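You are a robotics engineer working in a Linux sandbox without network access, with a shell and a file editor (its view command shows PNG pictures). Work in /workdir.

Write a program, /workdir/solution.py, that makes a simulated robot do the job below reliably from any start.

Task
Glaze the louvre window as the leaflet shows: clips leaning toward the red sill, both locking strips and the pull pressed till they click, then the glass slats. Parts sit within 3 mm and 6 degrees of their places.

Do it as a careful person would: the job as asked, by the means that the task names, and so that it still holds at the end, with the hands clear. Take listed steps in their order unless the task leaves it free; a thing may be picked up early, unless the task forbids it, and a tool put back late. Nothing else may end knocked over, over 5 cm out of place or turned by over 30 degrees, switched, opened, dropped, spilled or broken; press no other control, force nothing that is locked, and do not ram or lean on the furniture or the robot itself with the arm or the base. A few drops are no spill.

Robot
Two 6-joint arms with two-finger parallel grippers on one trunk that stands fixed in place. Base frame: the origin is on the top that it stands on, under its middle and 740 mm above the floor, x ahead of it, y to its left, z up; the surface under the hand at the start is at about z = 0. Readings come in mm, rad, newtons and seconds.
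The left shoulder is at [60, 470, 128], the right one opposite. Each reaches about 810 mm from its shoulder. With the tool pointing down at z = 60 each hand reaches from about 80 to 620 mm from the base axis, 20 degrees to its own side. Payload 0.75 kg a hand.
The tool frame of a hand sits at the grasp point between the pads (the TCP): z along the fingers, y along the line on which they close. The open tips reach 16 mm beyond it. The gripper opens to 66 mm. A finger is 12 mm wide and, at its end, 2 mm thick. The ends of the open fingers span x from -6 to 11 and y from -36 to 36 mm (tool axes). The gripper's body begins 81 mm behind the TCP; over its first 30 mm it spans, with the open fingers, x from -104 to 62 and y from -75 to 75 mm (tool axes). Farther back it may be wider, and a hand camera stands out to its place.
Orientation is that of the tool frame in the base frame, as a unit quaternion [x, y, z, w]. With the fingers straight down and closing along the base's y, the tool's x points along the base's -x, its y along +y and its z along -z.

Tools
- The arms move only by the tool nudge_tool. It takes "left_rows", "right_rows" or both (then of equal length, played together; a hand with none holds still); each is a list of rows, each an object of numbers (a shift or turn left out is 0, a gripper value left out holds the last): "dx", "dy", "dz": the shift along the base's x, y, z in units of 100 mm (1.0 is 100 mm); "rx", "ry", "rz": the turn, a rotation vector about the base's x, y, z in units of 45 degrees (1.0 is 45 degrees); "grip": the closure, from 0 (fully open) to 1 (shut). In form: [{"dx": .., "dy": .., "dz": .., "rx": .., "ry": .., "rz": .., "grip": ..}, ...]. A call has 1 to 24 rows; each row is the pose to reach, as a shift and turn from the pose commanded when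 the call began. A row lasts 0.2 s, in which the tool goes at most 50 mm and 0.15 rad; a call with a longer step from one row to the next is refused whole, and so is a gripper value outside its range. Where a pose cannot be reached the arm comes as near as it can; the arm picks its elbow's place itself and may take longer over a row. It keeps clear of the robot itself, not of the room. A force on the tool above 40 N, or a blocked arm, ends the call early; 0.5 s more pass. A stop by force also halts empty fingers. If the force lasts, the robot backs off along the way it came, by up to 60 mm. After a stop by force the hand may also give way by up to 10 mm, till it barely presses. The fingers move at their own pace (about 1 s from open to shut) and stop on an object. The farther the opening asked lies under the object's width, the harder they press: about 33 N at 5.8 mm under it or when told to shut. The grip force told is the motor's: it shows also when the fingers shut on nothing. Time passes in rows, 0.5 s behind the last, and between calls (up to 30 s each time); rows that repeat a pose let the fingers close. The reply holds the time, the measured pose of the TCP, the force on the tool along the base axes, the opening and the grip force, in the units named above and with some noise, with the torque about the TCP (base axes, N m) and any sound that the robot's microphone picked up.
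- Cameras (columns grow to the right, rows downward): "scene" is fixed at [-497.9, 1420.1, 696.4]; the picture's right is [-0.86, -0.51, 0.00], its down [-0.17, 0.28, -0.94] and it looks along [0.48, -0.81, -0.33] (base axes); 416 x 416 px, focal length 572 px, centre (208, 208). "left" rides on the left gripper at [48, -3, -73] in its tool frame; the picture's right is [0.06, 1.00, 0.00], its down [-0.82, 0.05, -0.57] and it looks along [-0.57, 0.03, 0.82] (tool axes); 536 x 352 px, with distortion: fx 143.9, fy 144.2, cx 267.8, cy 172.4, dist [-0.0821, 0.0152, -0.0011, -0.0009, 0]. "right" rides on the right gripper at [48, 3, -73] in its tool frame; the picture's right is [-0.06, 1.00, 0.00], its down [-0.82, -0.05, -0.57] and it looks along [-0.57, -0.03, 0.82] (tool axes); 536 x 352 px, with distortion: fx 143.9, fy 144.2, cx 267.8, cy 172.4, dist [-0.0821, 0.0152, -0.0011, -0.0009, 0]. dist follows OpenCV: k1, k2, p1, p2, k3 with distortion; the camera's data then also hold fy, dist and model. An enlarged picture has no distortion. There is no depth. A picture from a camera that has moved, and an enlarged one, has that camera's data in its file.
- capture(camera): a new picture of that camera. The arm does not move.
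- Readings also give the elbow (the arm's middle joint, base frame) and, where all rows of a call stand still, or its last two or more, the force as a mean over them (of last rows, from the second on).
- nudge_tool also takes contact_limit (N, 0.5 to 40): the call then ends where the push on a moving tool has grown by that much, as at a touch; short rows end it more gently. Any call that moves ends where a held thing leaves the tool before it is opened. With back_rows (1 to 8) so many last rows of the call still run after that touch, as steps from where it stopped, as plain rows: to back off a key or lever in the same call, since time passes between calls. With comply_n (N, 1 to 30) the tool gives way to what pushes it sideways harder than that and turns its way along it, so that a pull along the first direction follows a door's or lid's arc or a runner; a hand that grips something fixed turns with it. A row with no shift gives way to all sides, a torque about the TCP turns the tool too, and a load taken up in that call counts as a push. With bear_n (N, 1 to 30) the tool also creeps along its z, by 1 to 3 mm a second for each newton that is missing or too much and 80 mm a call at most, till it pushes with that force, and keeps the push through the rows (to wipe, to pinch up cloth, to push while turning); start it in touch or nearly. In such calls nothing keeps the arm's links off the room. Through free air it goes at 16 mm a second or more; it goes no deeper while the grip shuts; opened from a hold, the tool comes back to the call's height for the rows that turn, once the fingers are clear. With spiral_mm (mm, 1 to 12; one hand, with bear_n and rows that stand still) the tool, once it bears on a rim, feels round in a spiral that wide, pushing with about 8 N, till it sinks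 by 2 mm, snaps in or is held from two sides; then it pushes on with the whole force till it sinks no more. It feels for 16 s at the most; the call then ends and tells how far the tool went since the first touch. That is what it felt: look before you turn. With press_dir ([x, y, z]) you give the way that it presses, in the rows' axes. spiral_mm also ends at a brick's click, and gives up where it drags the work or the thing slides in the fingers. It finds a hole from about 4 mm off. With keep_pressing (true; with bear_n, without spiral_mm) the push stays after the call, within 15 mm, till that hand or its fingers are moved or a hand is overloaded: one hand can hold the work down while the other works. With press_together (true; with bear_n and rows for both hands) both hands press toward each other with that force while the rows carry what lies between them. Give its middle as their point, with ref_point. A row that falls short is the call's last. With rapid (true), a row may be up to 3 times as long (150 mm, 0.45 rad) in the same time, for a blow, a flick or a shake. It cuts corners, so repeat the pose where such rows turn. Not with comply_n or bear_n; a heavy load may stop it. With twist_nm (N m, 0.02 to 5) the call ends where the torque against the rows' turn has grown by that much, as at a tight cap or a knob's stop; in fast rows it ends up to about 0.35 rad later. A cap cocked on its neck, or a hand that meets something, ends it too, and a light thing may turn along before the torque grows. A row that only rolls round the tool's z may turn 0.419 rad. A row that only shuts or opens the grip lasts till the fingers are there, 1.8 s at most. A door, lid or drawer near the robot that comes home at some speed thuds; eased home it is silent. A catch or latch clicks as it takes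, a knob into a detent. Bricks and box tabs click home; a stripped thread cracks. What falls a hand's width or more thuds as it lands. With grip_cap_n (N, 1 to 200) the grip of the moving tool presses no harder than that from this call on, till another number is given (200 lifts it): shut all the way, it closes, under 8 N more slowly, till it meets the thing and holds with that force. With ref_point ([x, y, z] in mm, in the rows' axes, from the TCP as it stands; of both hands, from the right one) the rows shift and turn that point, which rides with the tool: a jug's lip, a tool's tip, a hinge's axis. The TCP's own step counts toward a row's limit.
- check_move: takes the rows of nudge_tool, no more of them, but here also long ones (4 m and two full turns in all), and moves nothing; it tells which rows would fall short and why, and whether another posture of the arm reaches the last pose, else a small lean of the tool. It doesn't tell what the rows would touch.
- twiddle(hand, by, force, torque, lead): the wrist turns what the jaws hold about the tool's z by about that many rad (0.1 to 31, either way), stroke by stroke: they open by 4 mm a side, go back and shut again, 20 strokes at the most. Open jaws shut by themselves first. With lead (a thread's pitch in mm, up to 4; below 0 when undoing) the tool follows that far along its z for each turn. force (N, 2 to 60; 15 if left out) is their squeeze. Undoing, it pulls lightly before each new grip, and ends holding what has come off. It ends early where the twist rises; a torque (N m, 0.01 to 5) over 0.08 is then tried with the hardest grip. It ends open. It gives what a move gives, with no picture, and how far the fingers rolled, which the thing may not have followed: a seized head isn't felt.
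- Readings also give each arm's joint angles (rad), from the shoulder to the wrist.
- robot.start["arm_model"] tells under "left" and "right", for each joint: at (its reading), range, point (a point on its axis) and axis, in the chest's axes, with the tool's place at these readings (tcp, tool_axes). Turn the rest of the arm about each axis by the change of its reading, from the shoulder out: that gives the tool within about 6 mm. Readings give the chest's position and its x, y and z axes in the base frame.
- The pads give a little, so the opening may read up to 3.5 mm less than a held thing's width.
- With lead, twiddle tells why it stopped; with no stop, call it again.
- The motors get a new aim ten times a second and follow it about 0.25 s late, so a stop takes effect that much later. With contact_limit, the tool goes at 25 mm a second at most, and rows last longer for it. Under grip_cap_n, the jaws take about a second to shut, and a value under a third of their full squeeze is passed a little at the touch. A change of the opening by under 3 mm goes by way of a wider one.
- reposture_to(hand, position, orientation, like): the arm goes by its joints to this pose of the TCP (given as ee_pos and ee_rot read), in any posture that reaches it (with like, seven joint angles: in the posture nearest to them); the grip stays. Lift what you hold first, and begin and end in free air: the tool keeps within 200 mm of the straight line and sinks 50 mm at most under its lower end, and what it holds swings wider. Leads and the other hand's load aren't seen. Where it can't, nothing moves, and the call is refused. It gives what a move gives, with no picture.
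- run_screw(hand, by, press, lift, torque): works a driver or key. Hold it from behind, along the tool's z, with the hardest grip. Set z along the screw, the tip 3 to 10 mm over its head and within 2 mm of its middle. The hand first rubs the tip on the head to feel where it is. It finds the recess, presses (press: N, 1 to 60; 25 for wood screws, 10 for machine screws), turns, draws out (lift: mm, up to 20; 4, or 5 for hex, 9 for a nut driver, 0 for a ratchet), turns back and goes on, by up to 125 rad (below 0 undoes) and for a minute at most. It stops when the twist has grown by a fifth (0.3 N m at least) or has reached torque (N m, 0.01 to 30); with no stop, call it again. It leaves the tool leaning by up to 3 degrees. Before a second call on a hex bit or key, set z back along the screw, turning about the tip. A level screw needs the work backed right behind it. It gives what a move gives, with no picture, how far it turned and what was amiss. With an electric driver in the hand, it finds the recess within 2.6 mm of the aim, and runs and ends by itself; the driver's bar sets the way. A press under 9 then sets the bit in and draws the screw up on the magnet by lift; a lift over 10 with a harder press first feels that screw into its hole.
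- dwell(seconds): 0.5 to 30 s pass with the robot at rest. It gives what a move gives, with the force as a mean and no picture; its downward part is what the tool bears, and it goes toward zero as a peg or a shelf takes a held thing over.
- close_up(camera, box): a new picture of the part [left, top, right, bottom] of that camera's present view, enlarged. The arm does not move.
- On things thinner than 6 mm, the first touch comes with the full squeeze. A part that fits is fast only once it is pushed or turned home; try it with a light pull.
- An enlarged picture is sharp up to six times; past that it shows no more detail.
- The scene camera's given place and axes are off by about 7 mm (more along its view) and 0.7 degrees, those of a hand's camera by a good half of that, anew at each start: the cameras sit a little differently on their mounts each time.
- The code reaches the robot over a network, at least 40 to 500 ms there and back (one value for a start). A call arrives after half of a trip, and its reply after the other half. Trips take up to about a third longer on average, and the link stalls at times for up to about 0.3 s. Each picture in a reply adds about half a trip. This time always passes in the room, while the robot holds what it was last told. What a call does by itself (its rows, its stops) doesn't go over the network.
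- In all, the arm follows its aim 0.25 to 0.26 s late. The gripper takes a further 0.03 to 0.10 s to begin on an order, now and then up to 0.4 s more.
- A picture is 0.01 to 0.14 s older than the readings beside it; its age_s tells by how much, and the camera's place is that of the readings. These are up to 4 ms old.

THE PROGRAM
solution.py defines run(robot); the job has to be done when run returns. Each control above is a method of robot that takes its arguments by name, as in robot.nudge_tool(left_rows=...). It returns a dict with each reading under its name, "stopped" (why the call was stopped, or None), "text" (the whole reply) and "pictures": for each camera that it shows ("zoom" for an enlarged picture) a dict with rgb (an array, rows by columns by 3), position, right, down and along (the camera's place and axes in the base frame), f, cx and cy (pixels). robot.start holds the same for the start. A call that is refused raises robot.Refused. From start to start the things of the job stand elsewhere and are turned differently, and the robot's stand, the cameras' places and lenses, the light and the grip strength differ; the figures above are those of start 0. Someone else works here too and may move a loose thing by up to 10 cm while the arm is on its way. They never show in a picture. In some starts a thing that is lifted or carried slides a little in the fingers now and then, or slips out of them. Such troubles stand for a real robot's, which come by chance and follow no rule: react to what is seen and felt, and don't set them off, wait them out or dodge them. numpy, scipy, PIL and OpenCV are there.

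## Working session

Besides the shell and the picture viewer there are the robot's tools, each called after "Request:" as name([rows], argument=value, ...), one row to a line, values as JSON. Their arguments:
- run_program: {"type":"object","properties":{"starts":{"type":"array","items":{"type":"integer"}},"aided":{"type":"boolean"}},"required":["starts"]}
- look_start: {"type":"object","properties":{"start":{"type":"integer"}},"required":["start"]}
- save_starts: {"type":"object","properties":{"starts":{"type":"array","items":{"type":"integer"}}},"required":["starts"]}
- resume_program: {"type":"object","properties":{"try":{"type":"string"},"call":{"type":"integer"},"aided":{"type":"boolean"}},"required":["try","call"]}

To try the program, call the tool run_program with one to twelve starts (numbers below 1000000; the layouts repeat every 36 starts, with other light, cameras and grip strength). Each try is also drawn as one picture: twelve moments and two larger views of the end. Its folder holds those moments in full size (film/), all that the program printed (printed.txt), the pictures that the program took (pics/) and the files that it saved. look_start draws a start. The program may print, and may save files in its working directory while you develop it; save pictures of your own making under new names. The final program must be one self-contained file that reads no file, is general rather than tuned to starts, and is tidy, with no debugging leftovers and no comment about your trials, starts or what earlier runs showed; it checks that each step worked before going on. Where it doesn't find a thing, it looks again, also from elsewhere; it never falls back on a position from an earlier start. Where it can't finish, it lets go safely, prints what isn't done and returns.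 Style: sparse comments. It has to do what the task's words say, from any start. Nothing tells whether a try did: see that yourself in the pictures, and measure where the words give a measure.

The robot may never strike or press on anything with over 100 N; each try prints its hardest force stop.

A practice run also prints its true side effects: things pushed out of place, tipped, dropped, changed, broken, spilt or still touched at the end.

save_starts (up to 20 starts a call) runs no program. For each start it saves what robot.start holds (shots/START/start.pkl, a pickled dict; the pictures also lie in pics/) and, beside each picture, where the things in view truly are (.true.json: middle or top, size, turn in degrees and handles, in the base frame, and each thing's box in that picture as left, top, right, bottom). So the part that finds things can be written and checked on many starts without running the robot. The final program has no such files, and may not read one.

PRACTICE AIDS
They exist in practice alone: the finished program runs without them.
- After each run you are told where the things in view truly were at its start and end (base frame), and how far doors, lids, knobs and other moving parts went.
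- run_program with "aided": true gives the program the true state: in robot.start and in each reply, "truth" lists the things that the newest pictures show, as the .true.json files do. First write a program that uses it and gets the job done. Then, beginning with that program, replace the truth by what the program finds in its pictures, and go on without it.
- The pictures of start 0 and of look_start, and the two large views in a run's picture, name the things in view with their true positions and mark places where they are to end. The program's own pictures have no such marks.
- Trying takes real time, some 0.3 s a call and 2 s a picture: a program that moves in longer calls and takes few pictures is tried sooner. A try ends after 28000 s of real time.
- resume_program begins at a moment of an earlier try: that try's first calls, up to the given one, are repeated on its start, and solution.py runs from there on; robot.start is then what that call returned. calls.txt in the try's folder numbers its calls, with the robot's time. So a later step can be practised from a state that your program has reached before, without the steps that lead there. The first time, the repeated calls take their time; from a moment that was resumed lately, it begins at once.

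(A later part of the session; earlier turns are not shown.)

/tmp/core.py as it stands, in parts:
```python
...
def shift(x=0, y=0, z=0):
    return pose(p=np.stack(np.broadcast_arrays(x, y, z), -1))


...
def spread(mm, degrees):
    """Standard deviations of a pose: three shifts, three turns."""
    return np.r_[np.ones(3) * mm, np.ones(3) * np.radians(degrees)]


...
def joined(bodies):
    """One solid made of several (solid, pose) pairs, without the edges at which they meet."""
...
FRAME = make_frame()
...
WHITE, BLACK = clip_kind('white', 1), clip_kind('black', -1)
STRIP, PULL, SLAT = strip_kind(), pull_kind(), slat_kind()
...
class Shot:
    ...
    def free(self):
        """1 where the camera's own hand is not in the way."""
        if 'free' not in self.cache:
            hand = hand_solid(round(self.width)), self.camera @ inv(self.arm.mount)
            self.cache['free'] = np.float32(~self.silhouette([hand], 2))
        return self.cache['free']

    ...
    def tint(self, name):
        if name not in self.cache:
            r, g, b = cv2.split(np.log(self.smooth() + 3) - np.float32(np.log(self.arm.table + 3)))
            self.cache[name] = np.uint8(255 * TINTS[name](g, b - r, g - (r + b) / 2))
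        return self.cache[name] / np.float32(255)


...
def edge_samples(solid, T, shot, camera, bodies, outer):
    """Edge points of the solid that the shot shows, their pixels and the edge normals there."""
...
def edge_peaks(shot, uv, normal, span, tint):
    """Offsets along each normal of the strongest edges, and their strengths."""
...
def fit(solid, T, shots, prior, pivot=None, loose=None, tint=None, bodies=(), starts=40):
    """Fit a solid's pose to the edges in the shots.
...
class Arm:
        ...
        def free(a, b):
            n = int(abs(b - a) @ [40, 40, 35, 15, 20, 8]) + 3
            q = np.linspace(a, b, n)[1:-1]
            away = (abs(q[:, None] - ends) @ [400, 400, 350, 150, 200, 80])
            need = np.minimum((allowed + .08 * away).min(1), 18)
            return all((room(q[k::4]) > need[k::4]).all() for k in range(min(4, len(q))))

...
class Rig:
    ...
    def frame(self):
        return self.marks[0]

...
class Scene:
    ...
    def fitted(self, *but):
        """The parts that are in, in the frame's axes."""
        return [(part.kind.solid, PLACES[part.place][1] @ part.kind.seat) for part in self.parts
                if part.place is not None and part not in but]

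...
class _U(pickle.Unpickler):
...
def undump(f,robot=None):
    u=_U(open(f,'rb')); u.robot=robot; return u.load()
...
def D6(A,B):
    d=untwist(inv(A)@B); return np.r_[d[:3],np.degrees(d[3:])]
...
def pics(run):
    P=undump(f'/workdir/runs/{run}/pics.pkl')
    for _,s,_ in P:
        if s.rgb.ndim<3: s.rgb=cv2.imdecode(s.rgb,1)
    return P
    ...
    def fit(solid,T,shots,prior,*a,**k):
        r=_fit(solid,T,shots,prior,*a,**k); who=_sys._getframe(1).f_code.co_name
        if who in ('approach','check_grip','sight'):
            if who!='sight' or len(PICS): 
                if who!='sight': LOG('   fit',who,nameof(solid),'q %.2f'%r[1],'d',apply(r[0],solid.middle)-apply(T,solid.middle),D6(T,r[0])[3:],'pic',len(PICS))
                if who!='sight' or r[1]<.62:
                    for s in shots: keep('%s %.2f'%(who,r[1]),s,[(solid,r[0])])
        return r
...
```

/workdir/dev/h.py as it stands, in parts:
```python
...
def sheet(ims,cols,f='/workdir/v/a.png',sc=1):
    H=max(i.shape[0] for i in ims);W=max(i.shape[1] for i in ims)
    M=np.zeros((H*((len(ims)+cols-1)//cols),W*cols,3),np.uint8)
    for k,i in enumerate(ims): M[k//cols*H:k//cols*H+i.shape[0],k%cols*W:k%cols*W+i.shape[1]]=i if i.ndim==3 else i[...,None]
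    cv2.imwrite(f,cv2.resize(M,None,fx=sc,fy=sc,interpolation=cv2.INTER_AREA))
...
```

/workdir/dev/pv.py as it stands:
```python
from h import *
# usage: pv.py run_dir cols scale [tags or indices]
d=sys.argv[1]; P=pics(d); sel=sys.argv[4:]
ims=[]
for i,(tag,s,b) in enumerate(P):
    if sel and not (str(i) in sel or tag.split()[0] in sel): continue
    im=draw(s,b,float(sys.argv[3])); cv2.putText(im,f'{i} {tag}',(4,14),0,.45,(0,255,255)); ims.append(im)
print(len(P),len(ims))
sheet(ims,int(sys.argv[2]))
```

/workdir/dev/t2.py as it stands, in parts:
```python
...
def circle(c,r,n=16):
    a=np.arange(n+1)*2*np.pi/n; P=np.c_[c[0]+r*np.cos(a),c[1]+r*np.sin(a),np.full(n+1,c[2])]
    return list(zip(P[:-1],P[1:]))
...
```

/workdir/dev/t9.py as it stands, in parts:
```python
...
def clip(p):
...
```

```bash
cd /workdir; cat dev/l2.py; echo; cat runs/024_start82/printed.txt; for s in 73 77 78 82 83 84 87 90 91 99; do echo -n "$s: "; grep '  sight' runs/024_start$s/log.txt | awk '{print $4}' | sort -n | awk '{a[NR]=$1} END {print NR, a[1], a[int(NR*.05)+1], a[int(NR*.15)+1], a[int(NR*.5)], a[int(NR*.9)]}'; done
```

```text
from h import *
import re
def lam(eps=2):
    J,found=core.fit.last
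    s=unit(J[:,:3]); A=s.T@s; B=(s.T*found)@s
    return np.linalg.eigvals(np.linalg.solve(A+eps*np.eye(3),B+eps*np.eye(3))).real.min()
out=[]
for s in (72,41,46,49,51):
    run=f'022_start{s}'; P=pics(run)
    L=open(f'/workdir/runs/{run}/log.txt').read()
    for m in re.finditer(r'END (\d+) .* pic (\d+)',L):
        k,i=int(m[1]),int(m[2])
        f=f'/workdir/runs/{run}/k{k+1}.pkl'
        if not os.path.exists(f): continue
        job=undump(f)[0]; part=[p for p in job.parts if p.place==k]
        if not part: continue
        part=part[0]; clips=(WHITE.solid,BLACK.solid)
        window=joined([(FRAME,np.eye(4))]+[b for b in job.fitted(part) if b[0] in clips])
        for j in (i-2,i-1,i,i+1):
            tag,shot,b=P[j]
            bodies=[x for x in job.bodies(part)[1:] if x[0] not in clips]+b
            row=[]
            for dx,dy in ((0,0),(0,25),(0,-50),(30,0)):
                F=job.rig.frame@shift(dx,dy)
                piv=job.rig.frame@PLACES[k][1]
                T,q,_=core.fit(window,F,[shot],spread(2,.5),piv,bodies=bodies)
                row+=[q,lam() if q else 0]
            out.append((s,k,j-i,*row))
o=np.array(out); np.save('/tmp/l2.npy',o)
for ks,nm in ((range(6),'clip'),((6,7),'strip'),((8,),'pull'),((9,10,11),'slat')):
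  for j in (-2,-1,0,1):
    r=o[np.isin(o[:,1],ks)&(o[:,2]==j)]
    print(nm,j,len(r),'true q',np.percentile(r[:,3],[0,10,50]),'lam',np.percentile(r[:,4],[0,10,50]),'| slid pass old',[(r[:,c]>.58).sum() for c in (5,7,9)],'new',[(np.minimum(r[:,c],r[:,c+1]+.2)>.58).sum() for c in (5,7,9)],'true pass',(np.minimum(r[:,3],r[:,4]+.2)>.58).sum())

The window is glazed.
73: 10 0.67 0.67 0.67 0.72 0.78
77: 109 0.49 0.68 0.73 0.82 0.91
78: 194 0.05 0.38 0.49 0.69 0.88
82: 95 0.19 0.59 0.69 0.77 0.86
83: 132 0.19 0.60 0.64 0.76 0.86
84: 70 0.56 0.65 0.69 0.80 0.94
87: 77 0.55 0.59 0.69 0.80 0.90
90: 154 0.49 0.58 0.65 0.74 0.89
91: 137 0.26 0.44 0.56 0.75 0.90
99: 83 0.36 0.61 0.72 0.81 0.90
```

```bash
cd /workdir; for s in 78 87 90 91 99; do echo "=== $s"; grep -E -B5 'frame is not where' runs/024_start$s/log.txt | grep -E 'sight|frame is|^> |insert' | cut -c1-130 | head -40; done
```

```text
=== 78
   sight left False 0.49 [ 0.24  1.26  0.39 -0.1   0.    0.24]
   sight left False 0.45 [ 5.54 -0.19 -1.29 -0.08 -0.14 -0.03]
!!  the frame is not where it was
   sight right False 0.35 [ 1.24 -1.43  1.32  0.12 -0.02 -0.13]
   sight left False 0.05 [ 0.07  0.13  0.06 -0.01 -0.   -0.01]
   sight right False 0.37 [-0.22 -8.41  3.82 -0.04  0.06  0.18]
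   sight left True 0.88 [ 8.3   3.31 -3.63 -0.03 -0.02 -0.03]
!!  the frame is not where it was
   sight right False 0.43 [-0.96  0.45 -0.26 -0.05  0.1   0.04]
   sight left True 0.91 [-0.16  0.2  -0.21  0.04 -0.04  0.01]
   sight right False 0.44 [-0.99  0.86 -0.21  0.02  0.12  0.04]
   sight left True 0.93 [ 0.08  0.09 -0.06  0.04 -0.02  0.01]
!!  the frame is not where it was
   sight right False 0.50 [ 2.02 -0.09 -0.54 -0.12 -0.06  0.01]
   sight left True 0.99 [ 0.13  0.13 -0.15  0.    0.02 -0.02]
   sight right False 0.54 [-0.19 -1.23 -0.85 -0.09 -0.12 -0.05]
   sight left True 0.97 [ 0.04  0.06 -0.05  0.01 -0.   -0.01]
!!  the frame is not where it was
   sight right False 0.56 [ 0.98  0.21 -0.59 -0.05 -0.25 -0.03]
   sight left True 0.92 [-0.09 -0.01 -0.02 -0.01  0.04 -0.07]
   sight right False 0.58 [ 0.56 -1.08 -1.59  0.06 -0.35 -0.1 ]
   sight left True 0.86 [ 0.07  0.06 -0.08 -0.02  0.02 -0.05]
!!  the frame is not where it was
   sight right False 0.48 [ 1.52  1.15  0.37  0.17 -0.04 -0.03]
   sight left True 0.91 [ 0.65  0.57 -0.22 -0.04  0.   -0.05]
   sight right False 0.45 [ 1.25  1.41  0.27  0.16 -0.   -0.01]
   sight left True 0.91 [ 0.19  0.18 -0.14  0.01 -0.04 -0.01]
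!!  the frame is not where it was
   sight right False 0.43 [-0.15  0.14  0.44 -0.02  0.01  0.12]
   sight left True 0.75 [-0.15  0.43 -0.33  0.01 -0.12  0.02]
   sight right False 0.52 [2.7  0.36 0.52 0.01 0.04 0.02]
   sight left True 0.86 [ 0.28  0.31 -0.22  0.02 -0.07  0.  ]
!!  the frame is not where it was
   sight right False 0.47 [-1.76  0.76  0.1   0.07  0.14 -0.02]
   sight left True 0.92 [ 0.34  0.04 -0.02 -0.01 -0.04 -0.01]
   sight right False 0.43 [-2.27  4.95 -0.7   0.08  0.39  0.07]
   sight left True 0.91 [ 0.16  0.01 -0.02 -0.02 -0.02 -0.03]
!!  the frame is not where it was
   sight right False 0.54 [ 2.84 -0.29  0.22  0.05  0.02  0.05]
   sight left True 0.67 [ 0.2   0.14 -0.04  0.04 -0.1   0.04]
=== 87
   #438 r insert w24.3 z74.1 miss [-2.8 -0.4 -2.6] [-0.   0.3 -0.1] F [1. 4. 2.]
   sight left False 0.56 [ 0.8   0.07  0.66  0.3  -0.37 -0.01]
   sight right True 0.87 [-0.72  0.49 -1.2  -0.02  0.21  0.22]
   sight left False 0.55 [ 0.73  0.15  0.9   0.47 -0.36  0.03]
   sight right True 0.87 [-0.24 -0.01 -0.06 -0.01  0.08  0.08]
!!  the frame is not where it was
=== 90
   #154 l insert w14.0 z106.9 miss [ 0.3 -0.8  0.5] [-0.1 -0.1 -0.2] F [1. 0. 4.]
   sight right False 0.56 [ 1.14 -0.19 -1.06  0.1  -0.17 -0.1 ]
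   sight left True 0.96 [-0.2   0.11  0.08 -0.01  0.02  0.01]
   sight right False 0.57 [ 0.96 -0.3  -0.73  0.07 -0.09 -0.11]
   sight left True 0.96 [-0.04 -0.01 -0.   -0.    0.01  0.01]
!!  the frame is not where it was
=== 91
> insert #651 t1354 cpu90 left 6
   sight left False 0.44 [ 0.4  -1.95 -1.01  0.18  0.14  0.13]
   sight left False 0.50 [ 4.19 -6.34 -0.7   0.08 -0.03 -0.01]
!!  the frame is not where it was
   sight left False 0.26 [ 0.87 -1.18 -0.71 -0.02  0.27 -0.24]
   sight left False 0.57 [ 3.63 -8.61 -0.74 -0.05  0.08  0.44]
!!  the frame is not where it was
=== 99
> insert #395 t920 cpu68 left 6
   sight left False 0.36 [ 0.77 -0.35 -0.15 -0.02 -0.11  0.06]
   sight left False 0.49 [ 2.54 -5.78 -3.92 -0.02  0.16 -0.23]
!!  the frame is not where it was
```

```bash
cd /workdir/dev; python3 - <<'E'
from h import *
P=pics('024_start78')
idx=[i for i,(t,s,b) in enumerate(P) if t.startswith('sight')]
print([(i,P[i][0],P[i][1].arm.name) for i in idx])
E
```

```text
[(78, 'sight 0.61', 'left'), (81, 'sight 0.54', 'left'), (86, 'sight 0.49', 'left'), (87, 'sight 0.45', 'left'), (90, 'sight 0.55', 'left'), (97, 'sight 0.55', 'left'), (102, 'sight 0.48', 'left'), (107, 'sight 0.48', 'left'), (114, 'sight 0.38', 'right'), (115, 'sight 0.35', 'left'), (116, 'sight 0.59', 'left'), (119, 'sight 0.46', 'left'), (122, 'sight 0.53', 'left'), (125, 'sight 0.58', 'right'), (126, 'sight 0.40', 'left'), (129, 'sight 0.42', 'right'), (130, 'sight 0.27', 'left'), (131, 'sight 0.53', 'left'), (164, 'sight 0.62', 'right'), (171, 'sight 0.57', 'left'), (174, 'sight 0.35', 'right'), (175, 'sight 0.05', 'left'), (176, 'sight 0.37', 'right'), (177, 'sight 0.54', 'right'), (178, 'sight 0.54', 'right'), (179, 'sight 0.55', 'right'), (180, 'sight 0.58', 'right'), (181, 'sight 0.54',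 'right'), (184, 'sight 0.43', 'right'), (185, 'sight 0.44', 'right'), (186, 'sight 0.25', 'right'), (187, 'sight 0.55', 'right'), (188, 'sight 0.61', 'right'), (191, 'sight 0.50', 'right'), (192, 'sight 0.54', 'right'), (193, 'sight 0.54', 'right'), (196, 'sight 0.56', 'right'), (197, 'sight 0.58', 'right'), (198, 'sight 0.58', 'right'), (199, 'sight 0.35', 'right'), (200, 'sight 0.60', 'right'), (203, 'sight 0.40', 'right'), (204, 'sight 0.60', 'right'), (207, 'sight 0.48', 'right'), (208, 'sight 0.45', 'right'), (209, 'sight 0.57', 'right'), (210, 'sight 0.62', 'right'), (211, 'sight 0.61', 'right'), (214, 'sight 0.43', 'right'), (215, 'sight 0.52', 'right'), (216, 'sight 0.49', 'right'), (217, 'sight 0.47', 'right'), (218, 'sight 0.35', 'right'), (219, 'sight 0.61', 'right'), (220, 'sight 0.53', 'right'), (221, 'sight 0.55', 'right'), (222, 'sight 0.58', 'right'), (225, 'sight 0.47', 'right'), (226, 'sight 0.43', 'right'), (227, 'sight 0.43', 'right'), (228, 'sight 0.38', 'right'), (229, 'sight 0.43', 'right'), (230, 'sight 0.30', 'right'), (231, 'sight 0.56', 'right'), (232, 'sight 0.56', 'right'), (235, 'sight 0.54', 'right'), (236, 'sight 0.56', 'right'), (237, 'sight 0.29', 'right'), (238, 'sight 0.47', 'right'), (239, 'sight 0.62', 'right'), (242, 'sight 0.35', 'right'), (243, 'sight 0.41', 'right'), (244, 'sight 0.59', 'left'), (245, 'sight 0.42', 'right'), (246, 'sight 0.54', 'right'), (247, 'sight 0.61', 'right'), (248, 'sight 0.57', 'right'), (249, 'sight 0.55', 'right'), (252, 'sight 0.43', 'right'), (253, 'sight 0.48', 'right'), (254, 'sight 0.61', 'right'), (255, 'sight 0.52', 'right'), (256, 'sight 0.32', 'right'), (257, 'sight 0.46', 'right'), (260, 'sight 0.56', 'right'), (261, 'sight 0.51', 'right')]
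```

```bash
cd /workdir/dev; python3 - <<'E'
from h import *
P=pics('024_start78')
ims=[]
for i in (185,192,208,215):
    t,s,b=P[i]
    im=cv2.resize(np.uint8(s.rgb)[...,::-1],None,fx=1.5,fy=1.5,interpolation=cv2.INTER_CUBIC); cv2.putText(im,f'{i} {t}',(4,14),0,.45,(0,255,255)); ims.append(im)
sheet(ims,2)
E
```

```text
(no output)
```

View /workdir/v/a.png

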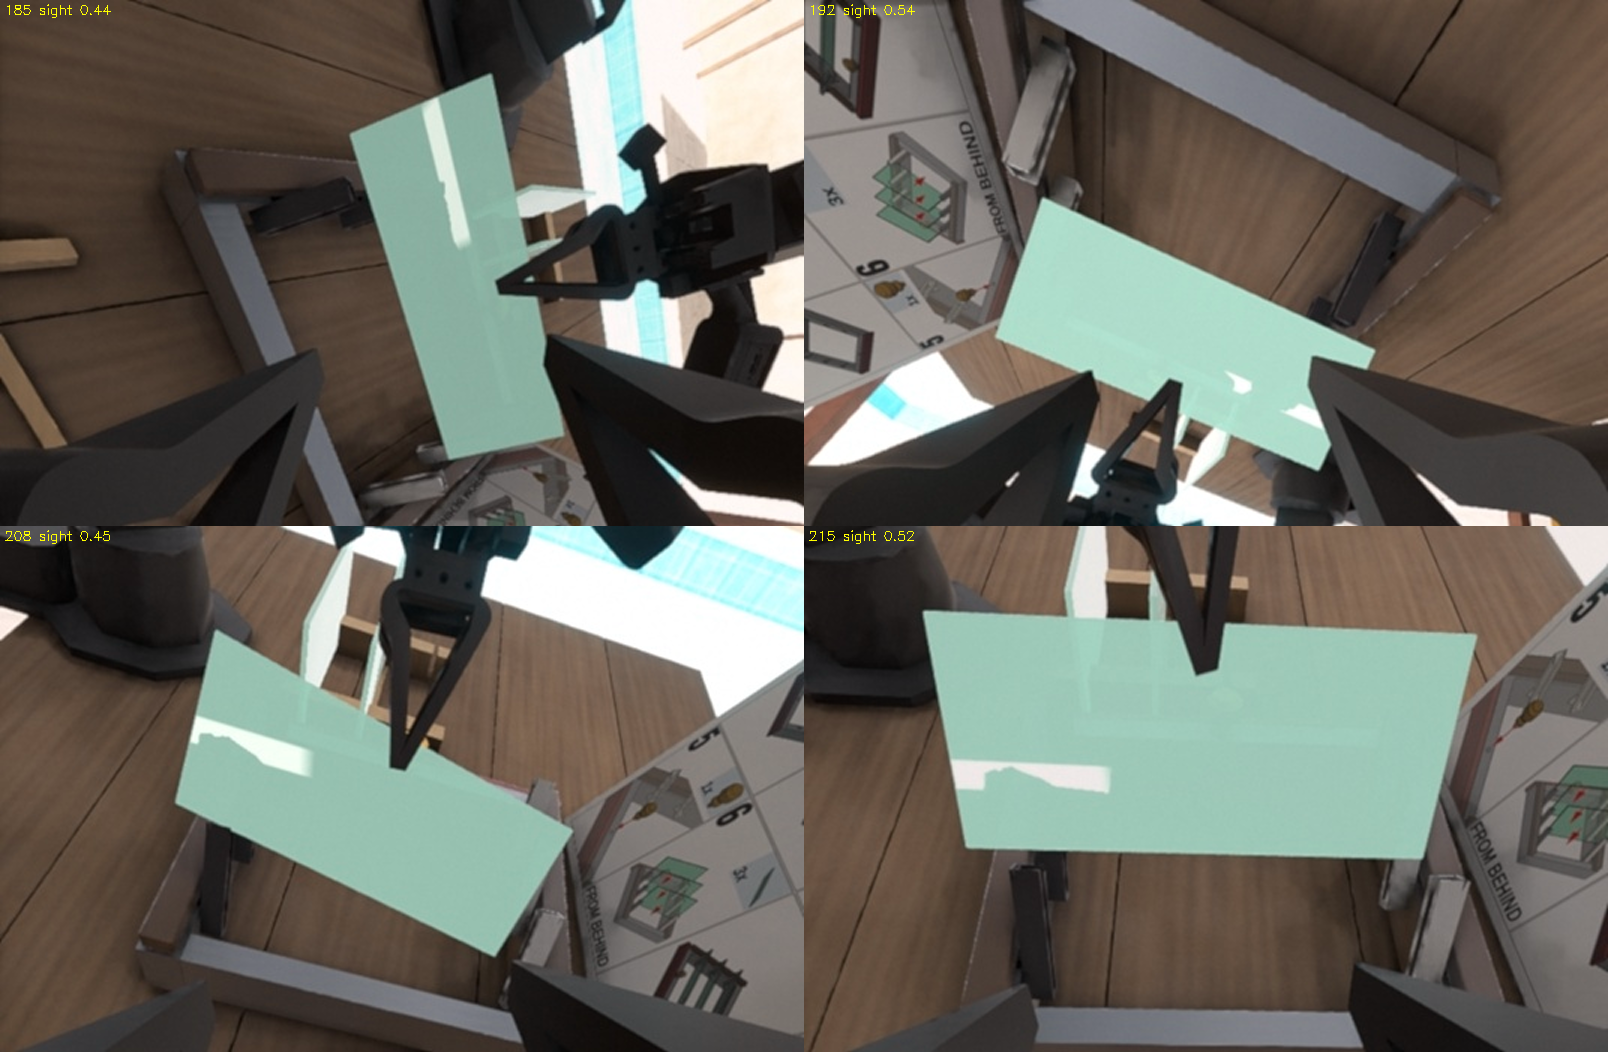

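```bash
cd /workdir/dev; cat > m1.py <<'E'
from h import *
run='024_start78'; P=pics(run)
job=undump(f'/workdir/runs/{run}/k9.pkl')[0]
clips=(WHITE.solid,BLACK.solid)
ims=[]
for i in (185,192,208,215):
    t,s,b=P[i]; F=b[0][1]
    part=[p for p in job.parts if p.kind is SLAT][0]
    # slat pose: fit from the holder's pose
    window=joined([(FRAME,np.eye(4))]+[x for x in job.fitted()])
    mask=np.float32(cv2.dilate(np.uint8(s.tint('slat')>.5),np.ones((5,5),np.uint8))==0)*s.free()
    s.cache['free']=mask
    T,q,_=core.fit(window,F,[s],spread(2,.5),F@shift(0,96,40))
    seen,uv,n=edge_samples(window,T,s,s.camera,[],False)
    pl,st=edge_peaks(s,uv,n,3,None); found=((abs(pl)<1)&(st>.12)).any(1)
    print(i,t,q,D6(F,T),len(uv))
    im=cv2.resize(np.uint8(np.clip(s.rgb[...,::-1]*1.6,0,255)),None,fx=1.5,fy=1.5,interpolation=cv2.INTER_CUBIC)
    for u,f in zip(uv,found): cv2.circle(im,tuple(np.int32(((u+.5)*1.5-.5)*8).tolist()),8,(0,255,0) if f else (0,0,255),-1,cv2.LINE_AA,3)
    ims.append(im)
sheet(ims,2)
E
python3 m1.py
```

```text
185 sight 0.44 0.4988814317673378 [ 0.51 -0.32  0.69 -0.4  -0.06  0.04] 446
192 sight 0.54 0.5559633027522936 [ 0.19  0.06  0.97 -0.21  0.23 -0.07] 542
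208 sight 0.45 0.5839051242704214 [ 0.47 -0.12  2.26 -0.77  0.03 -0.12] 388
215 sight 0.52 0.5278514588859416 [-0.05 -0.65 -0.04 -0.32 -0.07  0.03] 377
```

View /workdir/v/a.png

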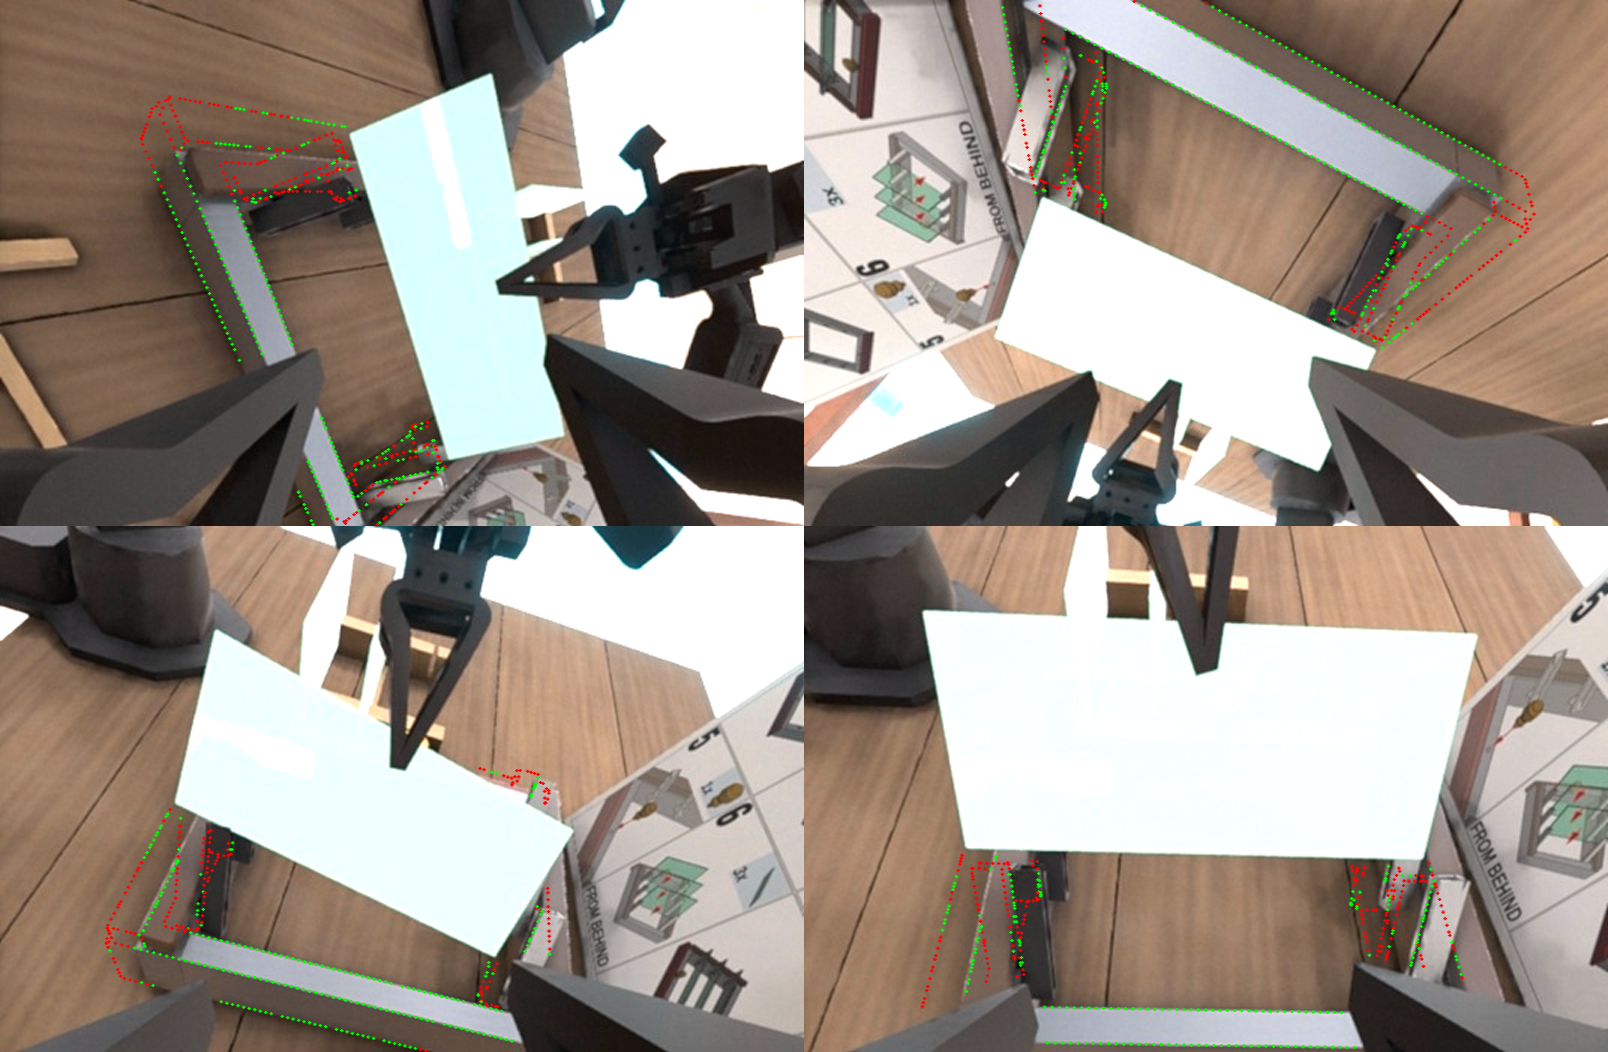

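```bash
cd /workdir; awk '/^> fill.* 9$/,0' runs/024_start78/log.txt | head -75 | cut -c1-150; cd dev; python3 pv.py 024_start78 3 1 168 169 172 173 174 175 176 177 178
```

```text
> fill #608 t1179 cpu92 9
> pick #608 t1179 cpu92
> locate #608 t1179 cpu92 ('slat', [381.0, 467.0, 52.0])
   #609 nudge_tool | None | stops so far: 2, the hardest at 40 N
   #610 nudge_tool | None | stops so far: 2, the hardest at 40 N
   #612 nudge_tool | None | stops so far: 2, the hardest at 40 N
   seek slat 0.85 [378.7 466.6  53.8] tilt 0 low 8.4 pic 167
   plan 0.0 left [ 0.  0. 27.] [-0.  0. -1.] 5 18
   #614 nudge_tool | None | stops so far: 2, the hardest at 40 N
   #616 nudge_tool | None | stops so far: 2, the hardest at 40 N
   #616 l approach w17.7 z124.2 miss [ 0.6  0.7 -1.6] [-0.1  0.1  0.2] F [10.  0.  2.]
   fit approach slat q 1.00 d [-0.35 -0.84 -0.24] [-0.06 -0.27 -0.09] pic 169
   #618 nudge_tool | None | stops so far: 2, the hardest at 40 N
   #618 l grasp w17.7 z104.1 miss [-1.   0.7 -0.4] [-0.2  0.  -0.2] F [2. 0. 4.]
   #619 nudge_tool | None | stops so far: 2, the hardest at 40 N
   #619 l settle w17.7 z95.2 miss [-0.3  0.2 -0.4] [-0.2  0.  -0.3] F [1. 2. 4.]
   #620 nudge_tool | None | stops so far: 2, the hardest at 40 N
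   #620 l grasp w17.7 z80.8 miss [-0.8  0.1  0.2] [-0.1  0.  -0.3] F [ 2. -1.  4.]
   #621 nudge_tool | None | stops so far: 2, the hardest at 40 N
   width 4.6 of 5.0
   #622 nudge_tool | None | stops so far: 2, the hardest at 40 N
   #622 l back_off w4.6 z149.3 miss [-0.9 -0.4 -1.1] [-0.2  0.1  0.3] F [ 0.  1. -9.]
   bring left [0.]
> insert #622 t1207 cpu93 left 9
   #623 nudge_tool | None | stops so far: 2, the hardest at 40 N
   #624 nudge_tool | None | stops so far: 2, the hardest at 40 N
   sight left False 0.57 [-0.17 -0.1  -0.08 -0.01  0.11 -0.04]
   sight left True 0.90 [ 0.1  -1.94 -1.49  0.05  0.08 -0.03]
   #626 nudge_tool | None | stops so far: 2, the hardest at 40 N
   #626 l insert w4.6 z151.5 miss [-0.3  0.1 -1.4] [-0.3  0.3 -0. ] F [ 2. -1.  3.]
   #627 nudge_tool | None | stops so far: 2, the hardest at 40 N
   sight right True 0.78 [-1.29  0.9   0.21  0.09  0.13 -0.05]
   sight left True 0.92 [ 0.14  0.24 -0.34 -0.01  0.07 -0.04]
   fit check_grip slat q 0.92 d [ 1.24 -0.6   1.91] [-1.99  0.54 -0.12] pic 172
   tips [[0.3, 1.1, 75.3], [0.3, 0.7, 78.9]]
   #630 nudge_tool | None | stops so far: 2, the hardest at 40 N
   #630 l enter_slat w4.6 z156.8 miss [ 0.   1.3 -1.2] [-0.2  0.1  0.1] F [11. -7. -1.]
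   #631 nudge_tool | None | stops so far: 2, the hardest at 40 N
   #631 l settle w4.6 z151.1 miss [-0.6  0.5 -1.8] [-0.2  0.2 -0.3] F [2. 1. 2.]
   #632 nudge_tool | None | stops so far: 2, the hardest at 40 N
   #632 l settle w4.6 z152.3 miss [-0.4 -0.2 -0.7] [0.1 0.  0.1] F [ 1. -2. -7.]
   #633 nudge_tool | None | stops so far: 2, the hardest at 40 N
   #634 nudge_tool | None | stops so far: 2, the hardest at 40 N
   #634 l enter_slat w4.6 z139.9 miss [ 8.9  2.7 15.6] [ 1.4 -1.9 -0.3] F [-7. 12. 11.]
   sight right False 0.35 [ 1.24 -1.43  1.32  0.12 -0.02 -0.13]
   sight left False 0.05 [ 0.07  0.13  0.06 -0.01 -0.   -0.01]
   sight right False 0.37 [-0.22 -8.41  3.82 -0.04  0.06  0.18]
   sight left True 0.88 [ 8.3   3.31 -3.63 -0.03 -0.02 -0.03]
!!  the frame is not where it was
> recover #636 t1232 cpu95
   #637 dwell | None | stops so far: 2, the hardest at 40 N
   #638 nudge_tool | None | stops so far: 2, the hardest at 40 N
   #638 l back_off w4.6 z177.0 miss [ 0.1  1.6 -1.2] [-0.1  0.1  0.1] F [ -1.  -1. -10.]
   #639 nudge_tool | None | stops so far: 2, the hardest at 40 N
   #640 nudge_tool | None | stops so far: 2, the hardest at 40 N
   #642 nudge_tool | None | stops so far: 2, the hardest at 40 N
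   #644 nudge_tool | None | stops so far: 2, the hardest at 40 N
   sight right True 0.64 [-3.83 -0.6  -2.84 -0.24  0.14 -1.09]
   sight right False 0.54 [-4.01 -0.    1.    0.07  0.31  0.18]
   sight right False 0.67 [11.34  9.28  8.17  0.59  0.18  0.17]
   sight right True 0.58 [-2.29  0.65 -1.73  0.19 -0.15 -0.12]
   sight right False 0.54 [ 0.32 -0.67  0.51 -0.04 -0.03  0.02]
   #646 nudge_tool | None | stops so far: 2, the hardest at 40 N
   examine 0.95 [-0.83  2.54 -0.14  2.41  1.88  0.22] pic 182
   bring left [0.01]
> insert #648 t1253 cpu98 left 9
   #649 nudge_tool | None | stops so far: 2, the hardest at 40 N
   #650 nudge_tool | None | stops so far: 2, the hardest at 40 N
   #651 nudge_tool | None | stops so far: 2, the hardest at 40 N
   #651 l insert w4.6 z152.3 miss [-0.7  0.5 -0.6] [-0.4 -0.   0.2] F [ 2. -1.  3.]
   #652 nudge_tool | None | stops so far: 2, the hardest at 40 N
   sight right False 0.43 [-0.96  0.45 -0.26 -0.05  0.1   0.04]
   sight left True 0.91 [-0.16  0.2  -0.21  0.04 -0.04  0.01]
   sight right False 0.44 [-0.99  0.86 -0.21  0.02  0.12  0.04]
   sight left True 0.93 [ 0.08  0.09 -0.06  0.04 -0.02  0.01]
262 9
```

View /workdir/v/a.png

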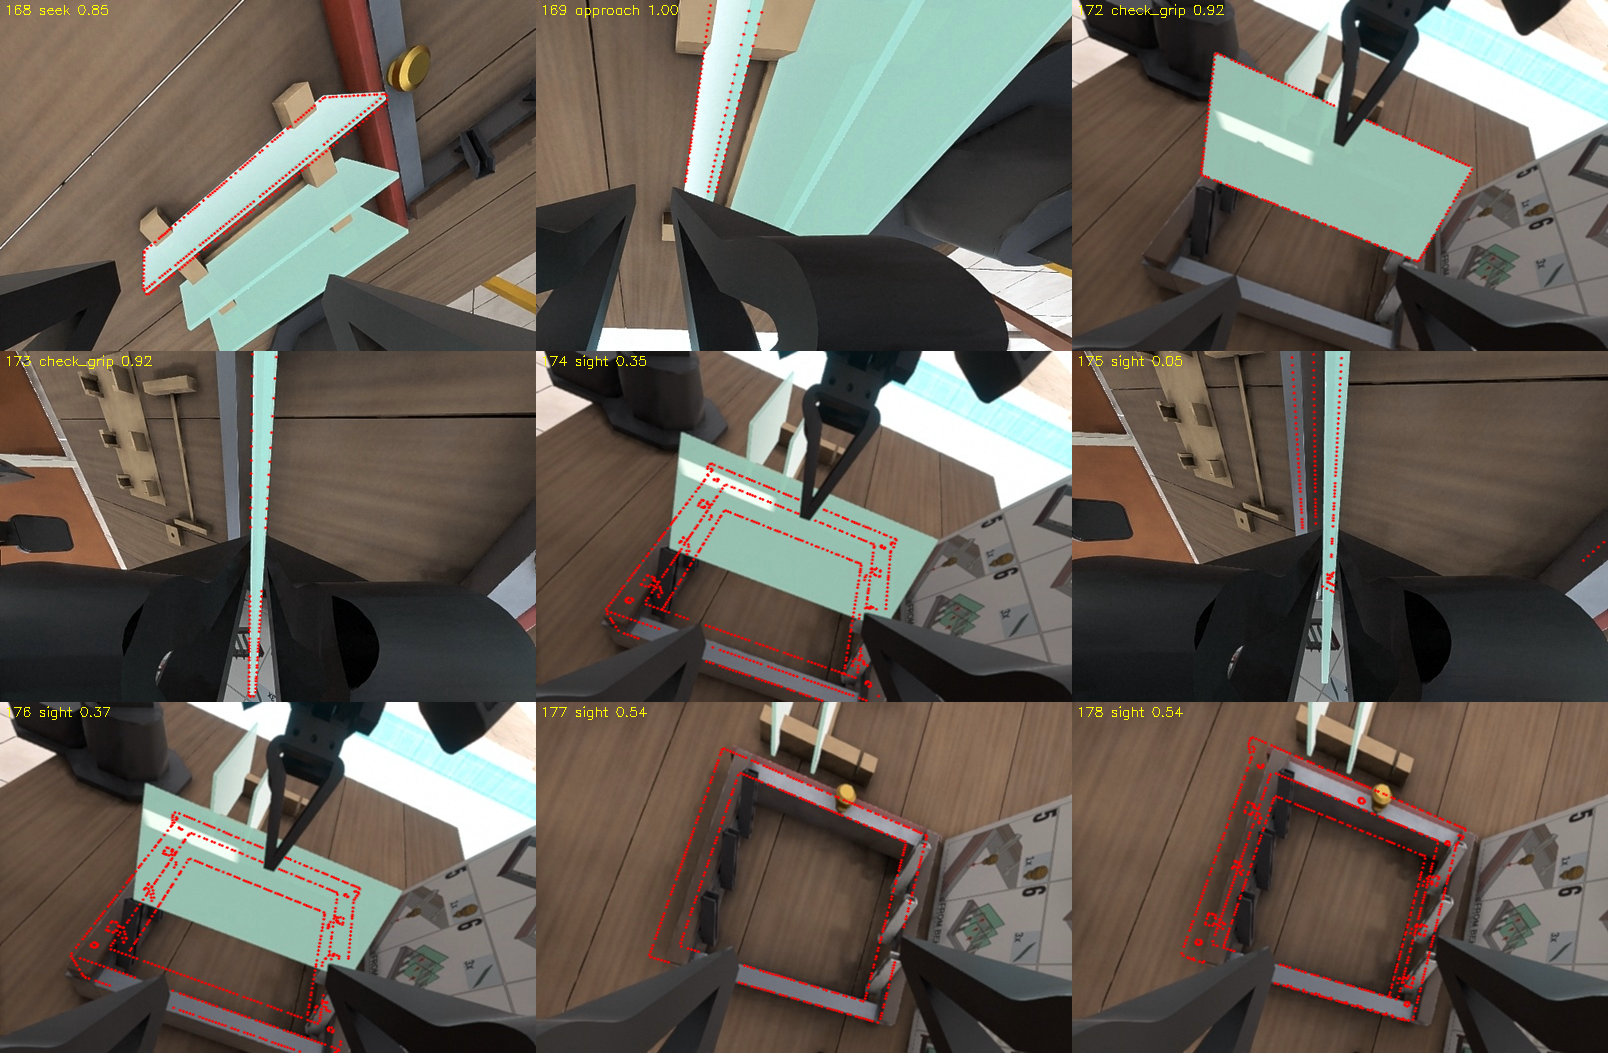

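```bash
cd /workdir/dev; cat > m2.py <<'E'
from h import *
run='024_start78'; P=pics(run)
job=undump(f'/workdir/runs/{run}/k9.pkl')[0]
ims=[]
window=joined([(FRAME,np.eye(4))]+[x for x in job.fitted()])
F=P[174][2][0][1]
print(D6(job.rig.frame,F))
for i,j in ((172,174),(174,174),(165,174),(166,174)):
    t,s,b=P[i]
    mask=np.float32(cv2.dilate(np.uint8(s.tint('slat')>.5),np.ones((5,5),np.uint8))==0)*s.free()
    s.cache['free']=mask
    res=[]
    for dx in (0,-6,6,-12,12,-20,20):
        T,q,_=core.fit(window,job.rig.frame@shift(dx),[s],spread(3,.5),job.rig.frame@shift(0,96,40)); res.append((q,T))
        print(i,dx,'%.2f'%q,D6(job.rig.frame,T))
    T=job.rig.frame
    seen,uv,n=edge_samples(window,T,s,s.camera,[],False)
    pl,st=edge_peaks(s,uv,n,3,None); found=((abs(pl)<1)&(st>.12)).any(1)
    im=cv2.resize(np.uint8(np.clip(s.rgb[...,::-1]*1.6,0,255)),None,fx=1.5,fy=1.5,interpolation=cv2.INTER_CUBIC)
    for u,f in zip(uv,found): cv2.circle(im,tuple(np.int32(((u+.5)*1.5-.5)*8).tolist()),8,(0,255,0) if f else (0,0,255),-1,cv2.LINE_AA,3)
    ims.append(im)
sheet(ims,2)
E
python3 m2.py
```

```text
[ 2.68 -2.32  0.13 -0.09  0.02  0.19]
172 0 0.76 [ 2.51 -0.25  0.92 -0.58 -0.04  0.08]
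172 -6 0.76 [ 2.33 -0.4   0.78 -0.61 -0.43  0.28]
172 6 0.77 [ 2.54 -0.16  0.9  -0.52  0.01  0.04]
172 -12 0.58 [-13.95  -0.31   0.24  -0.42  -0.36   0.21]
172 12 0.60 [ 6.97 -0.58  0.21 -0.55  0.22 -0.08]
172 -20 0.60 [-18.58   0.09   1.77  -0.66   0.41  -0.13]
172 20 0.48 [20.07  0.12  1.47 -0.55  0.22 -0.09]
174 0 0.39 [-2.25 -2.88  0.54 -0.16 -0.12 -0.05]
174 -6 0.41 [-2.25 -2.93  0.68 -0.3  -0.21  0.02]
174 6 0.30 [ 6.7  -7.66  1.51  0.11  0.21 -0.22]
174 -12 0.36 [-6.51 -2.05  1.41  0.37 -0.37 -0.16]
174 12 0.30 [15.71 -1.32  4.19 -0.1  -0.51 -0.08]
174 -20 0.34 [-24.12  -2.     2.32  -0.15   0.17  -0.03]
174 20 0.29 [22.73 -2.54  0.97  0.12 -0.16 -0.26]
165 0 0.71 [ 2.28  0.93  0.28 -0.78  0.12 -0.1 ]
165 -6 0.69 [ 2.06  0.96  0.35 -0.74  0.08  0.02]
165 6 0.70 [ 2.39  0.84  0.23 -0.77  0.14 -0.18]
165 -12 0.43 [-9.21 -3.74 -3.2   0.47 -0.02  0.08]
165 12 0.47 [14.6  -3.78 -3.36  0.41 -0.11  0.12]
165 -20 0.51 [-21.87  -3.42  -2.77   0.48   0.12  -0.16]
165 20 0.45 [18.74  2.77  0.37 -0.22  0.27 -0.37]
166 0 0.86 [ 1.42 -0.02  0.52  0.03  0.34  0.04]
166 -6 0.86 [ 1.36 -0.02  0.58  0.03  0.33  0.06]
166 6 0.87 [ 1.42 -0.02  0.53  0.02  0.34  0.04]
166 -12 0.53 [-6.26 -0.28 -0.74  0.11 -0.45  0.21]
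166 12 0.86 [ 1.45 -0.01  0.5   0.03  0.34  0.02]
166 -20 0.44 [-23.97   0.07   0.48   0.14   0.2   -0.05]
166 20 0.55 [21.45 -0.1  -0.41 -0.19  0.13 -0.  ]
```

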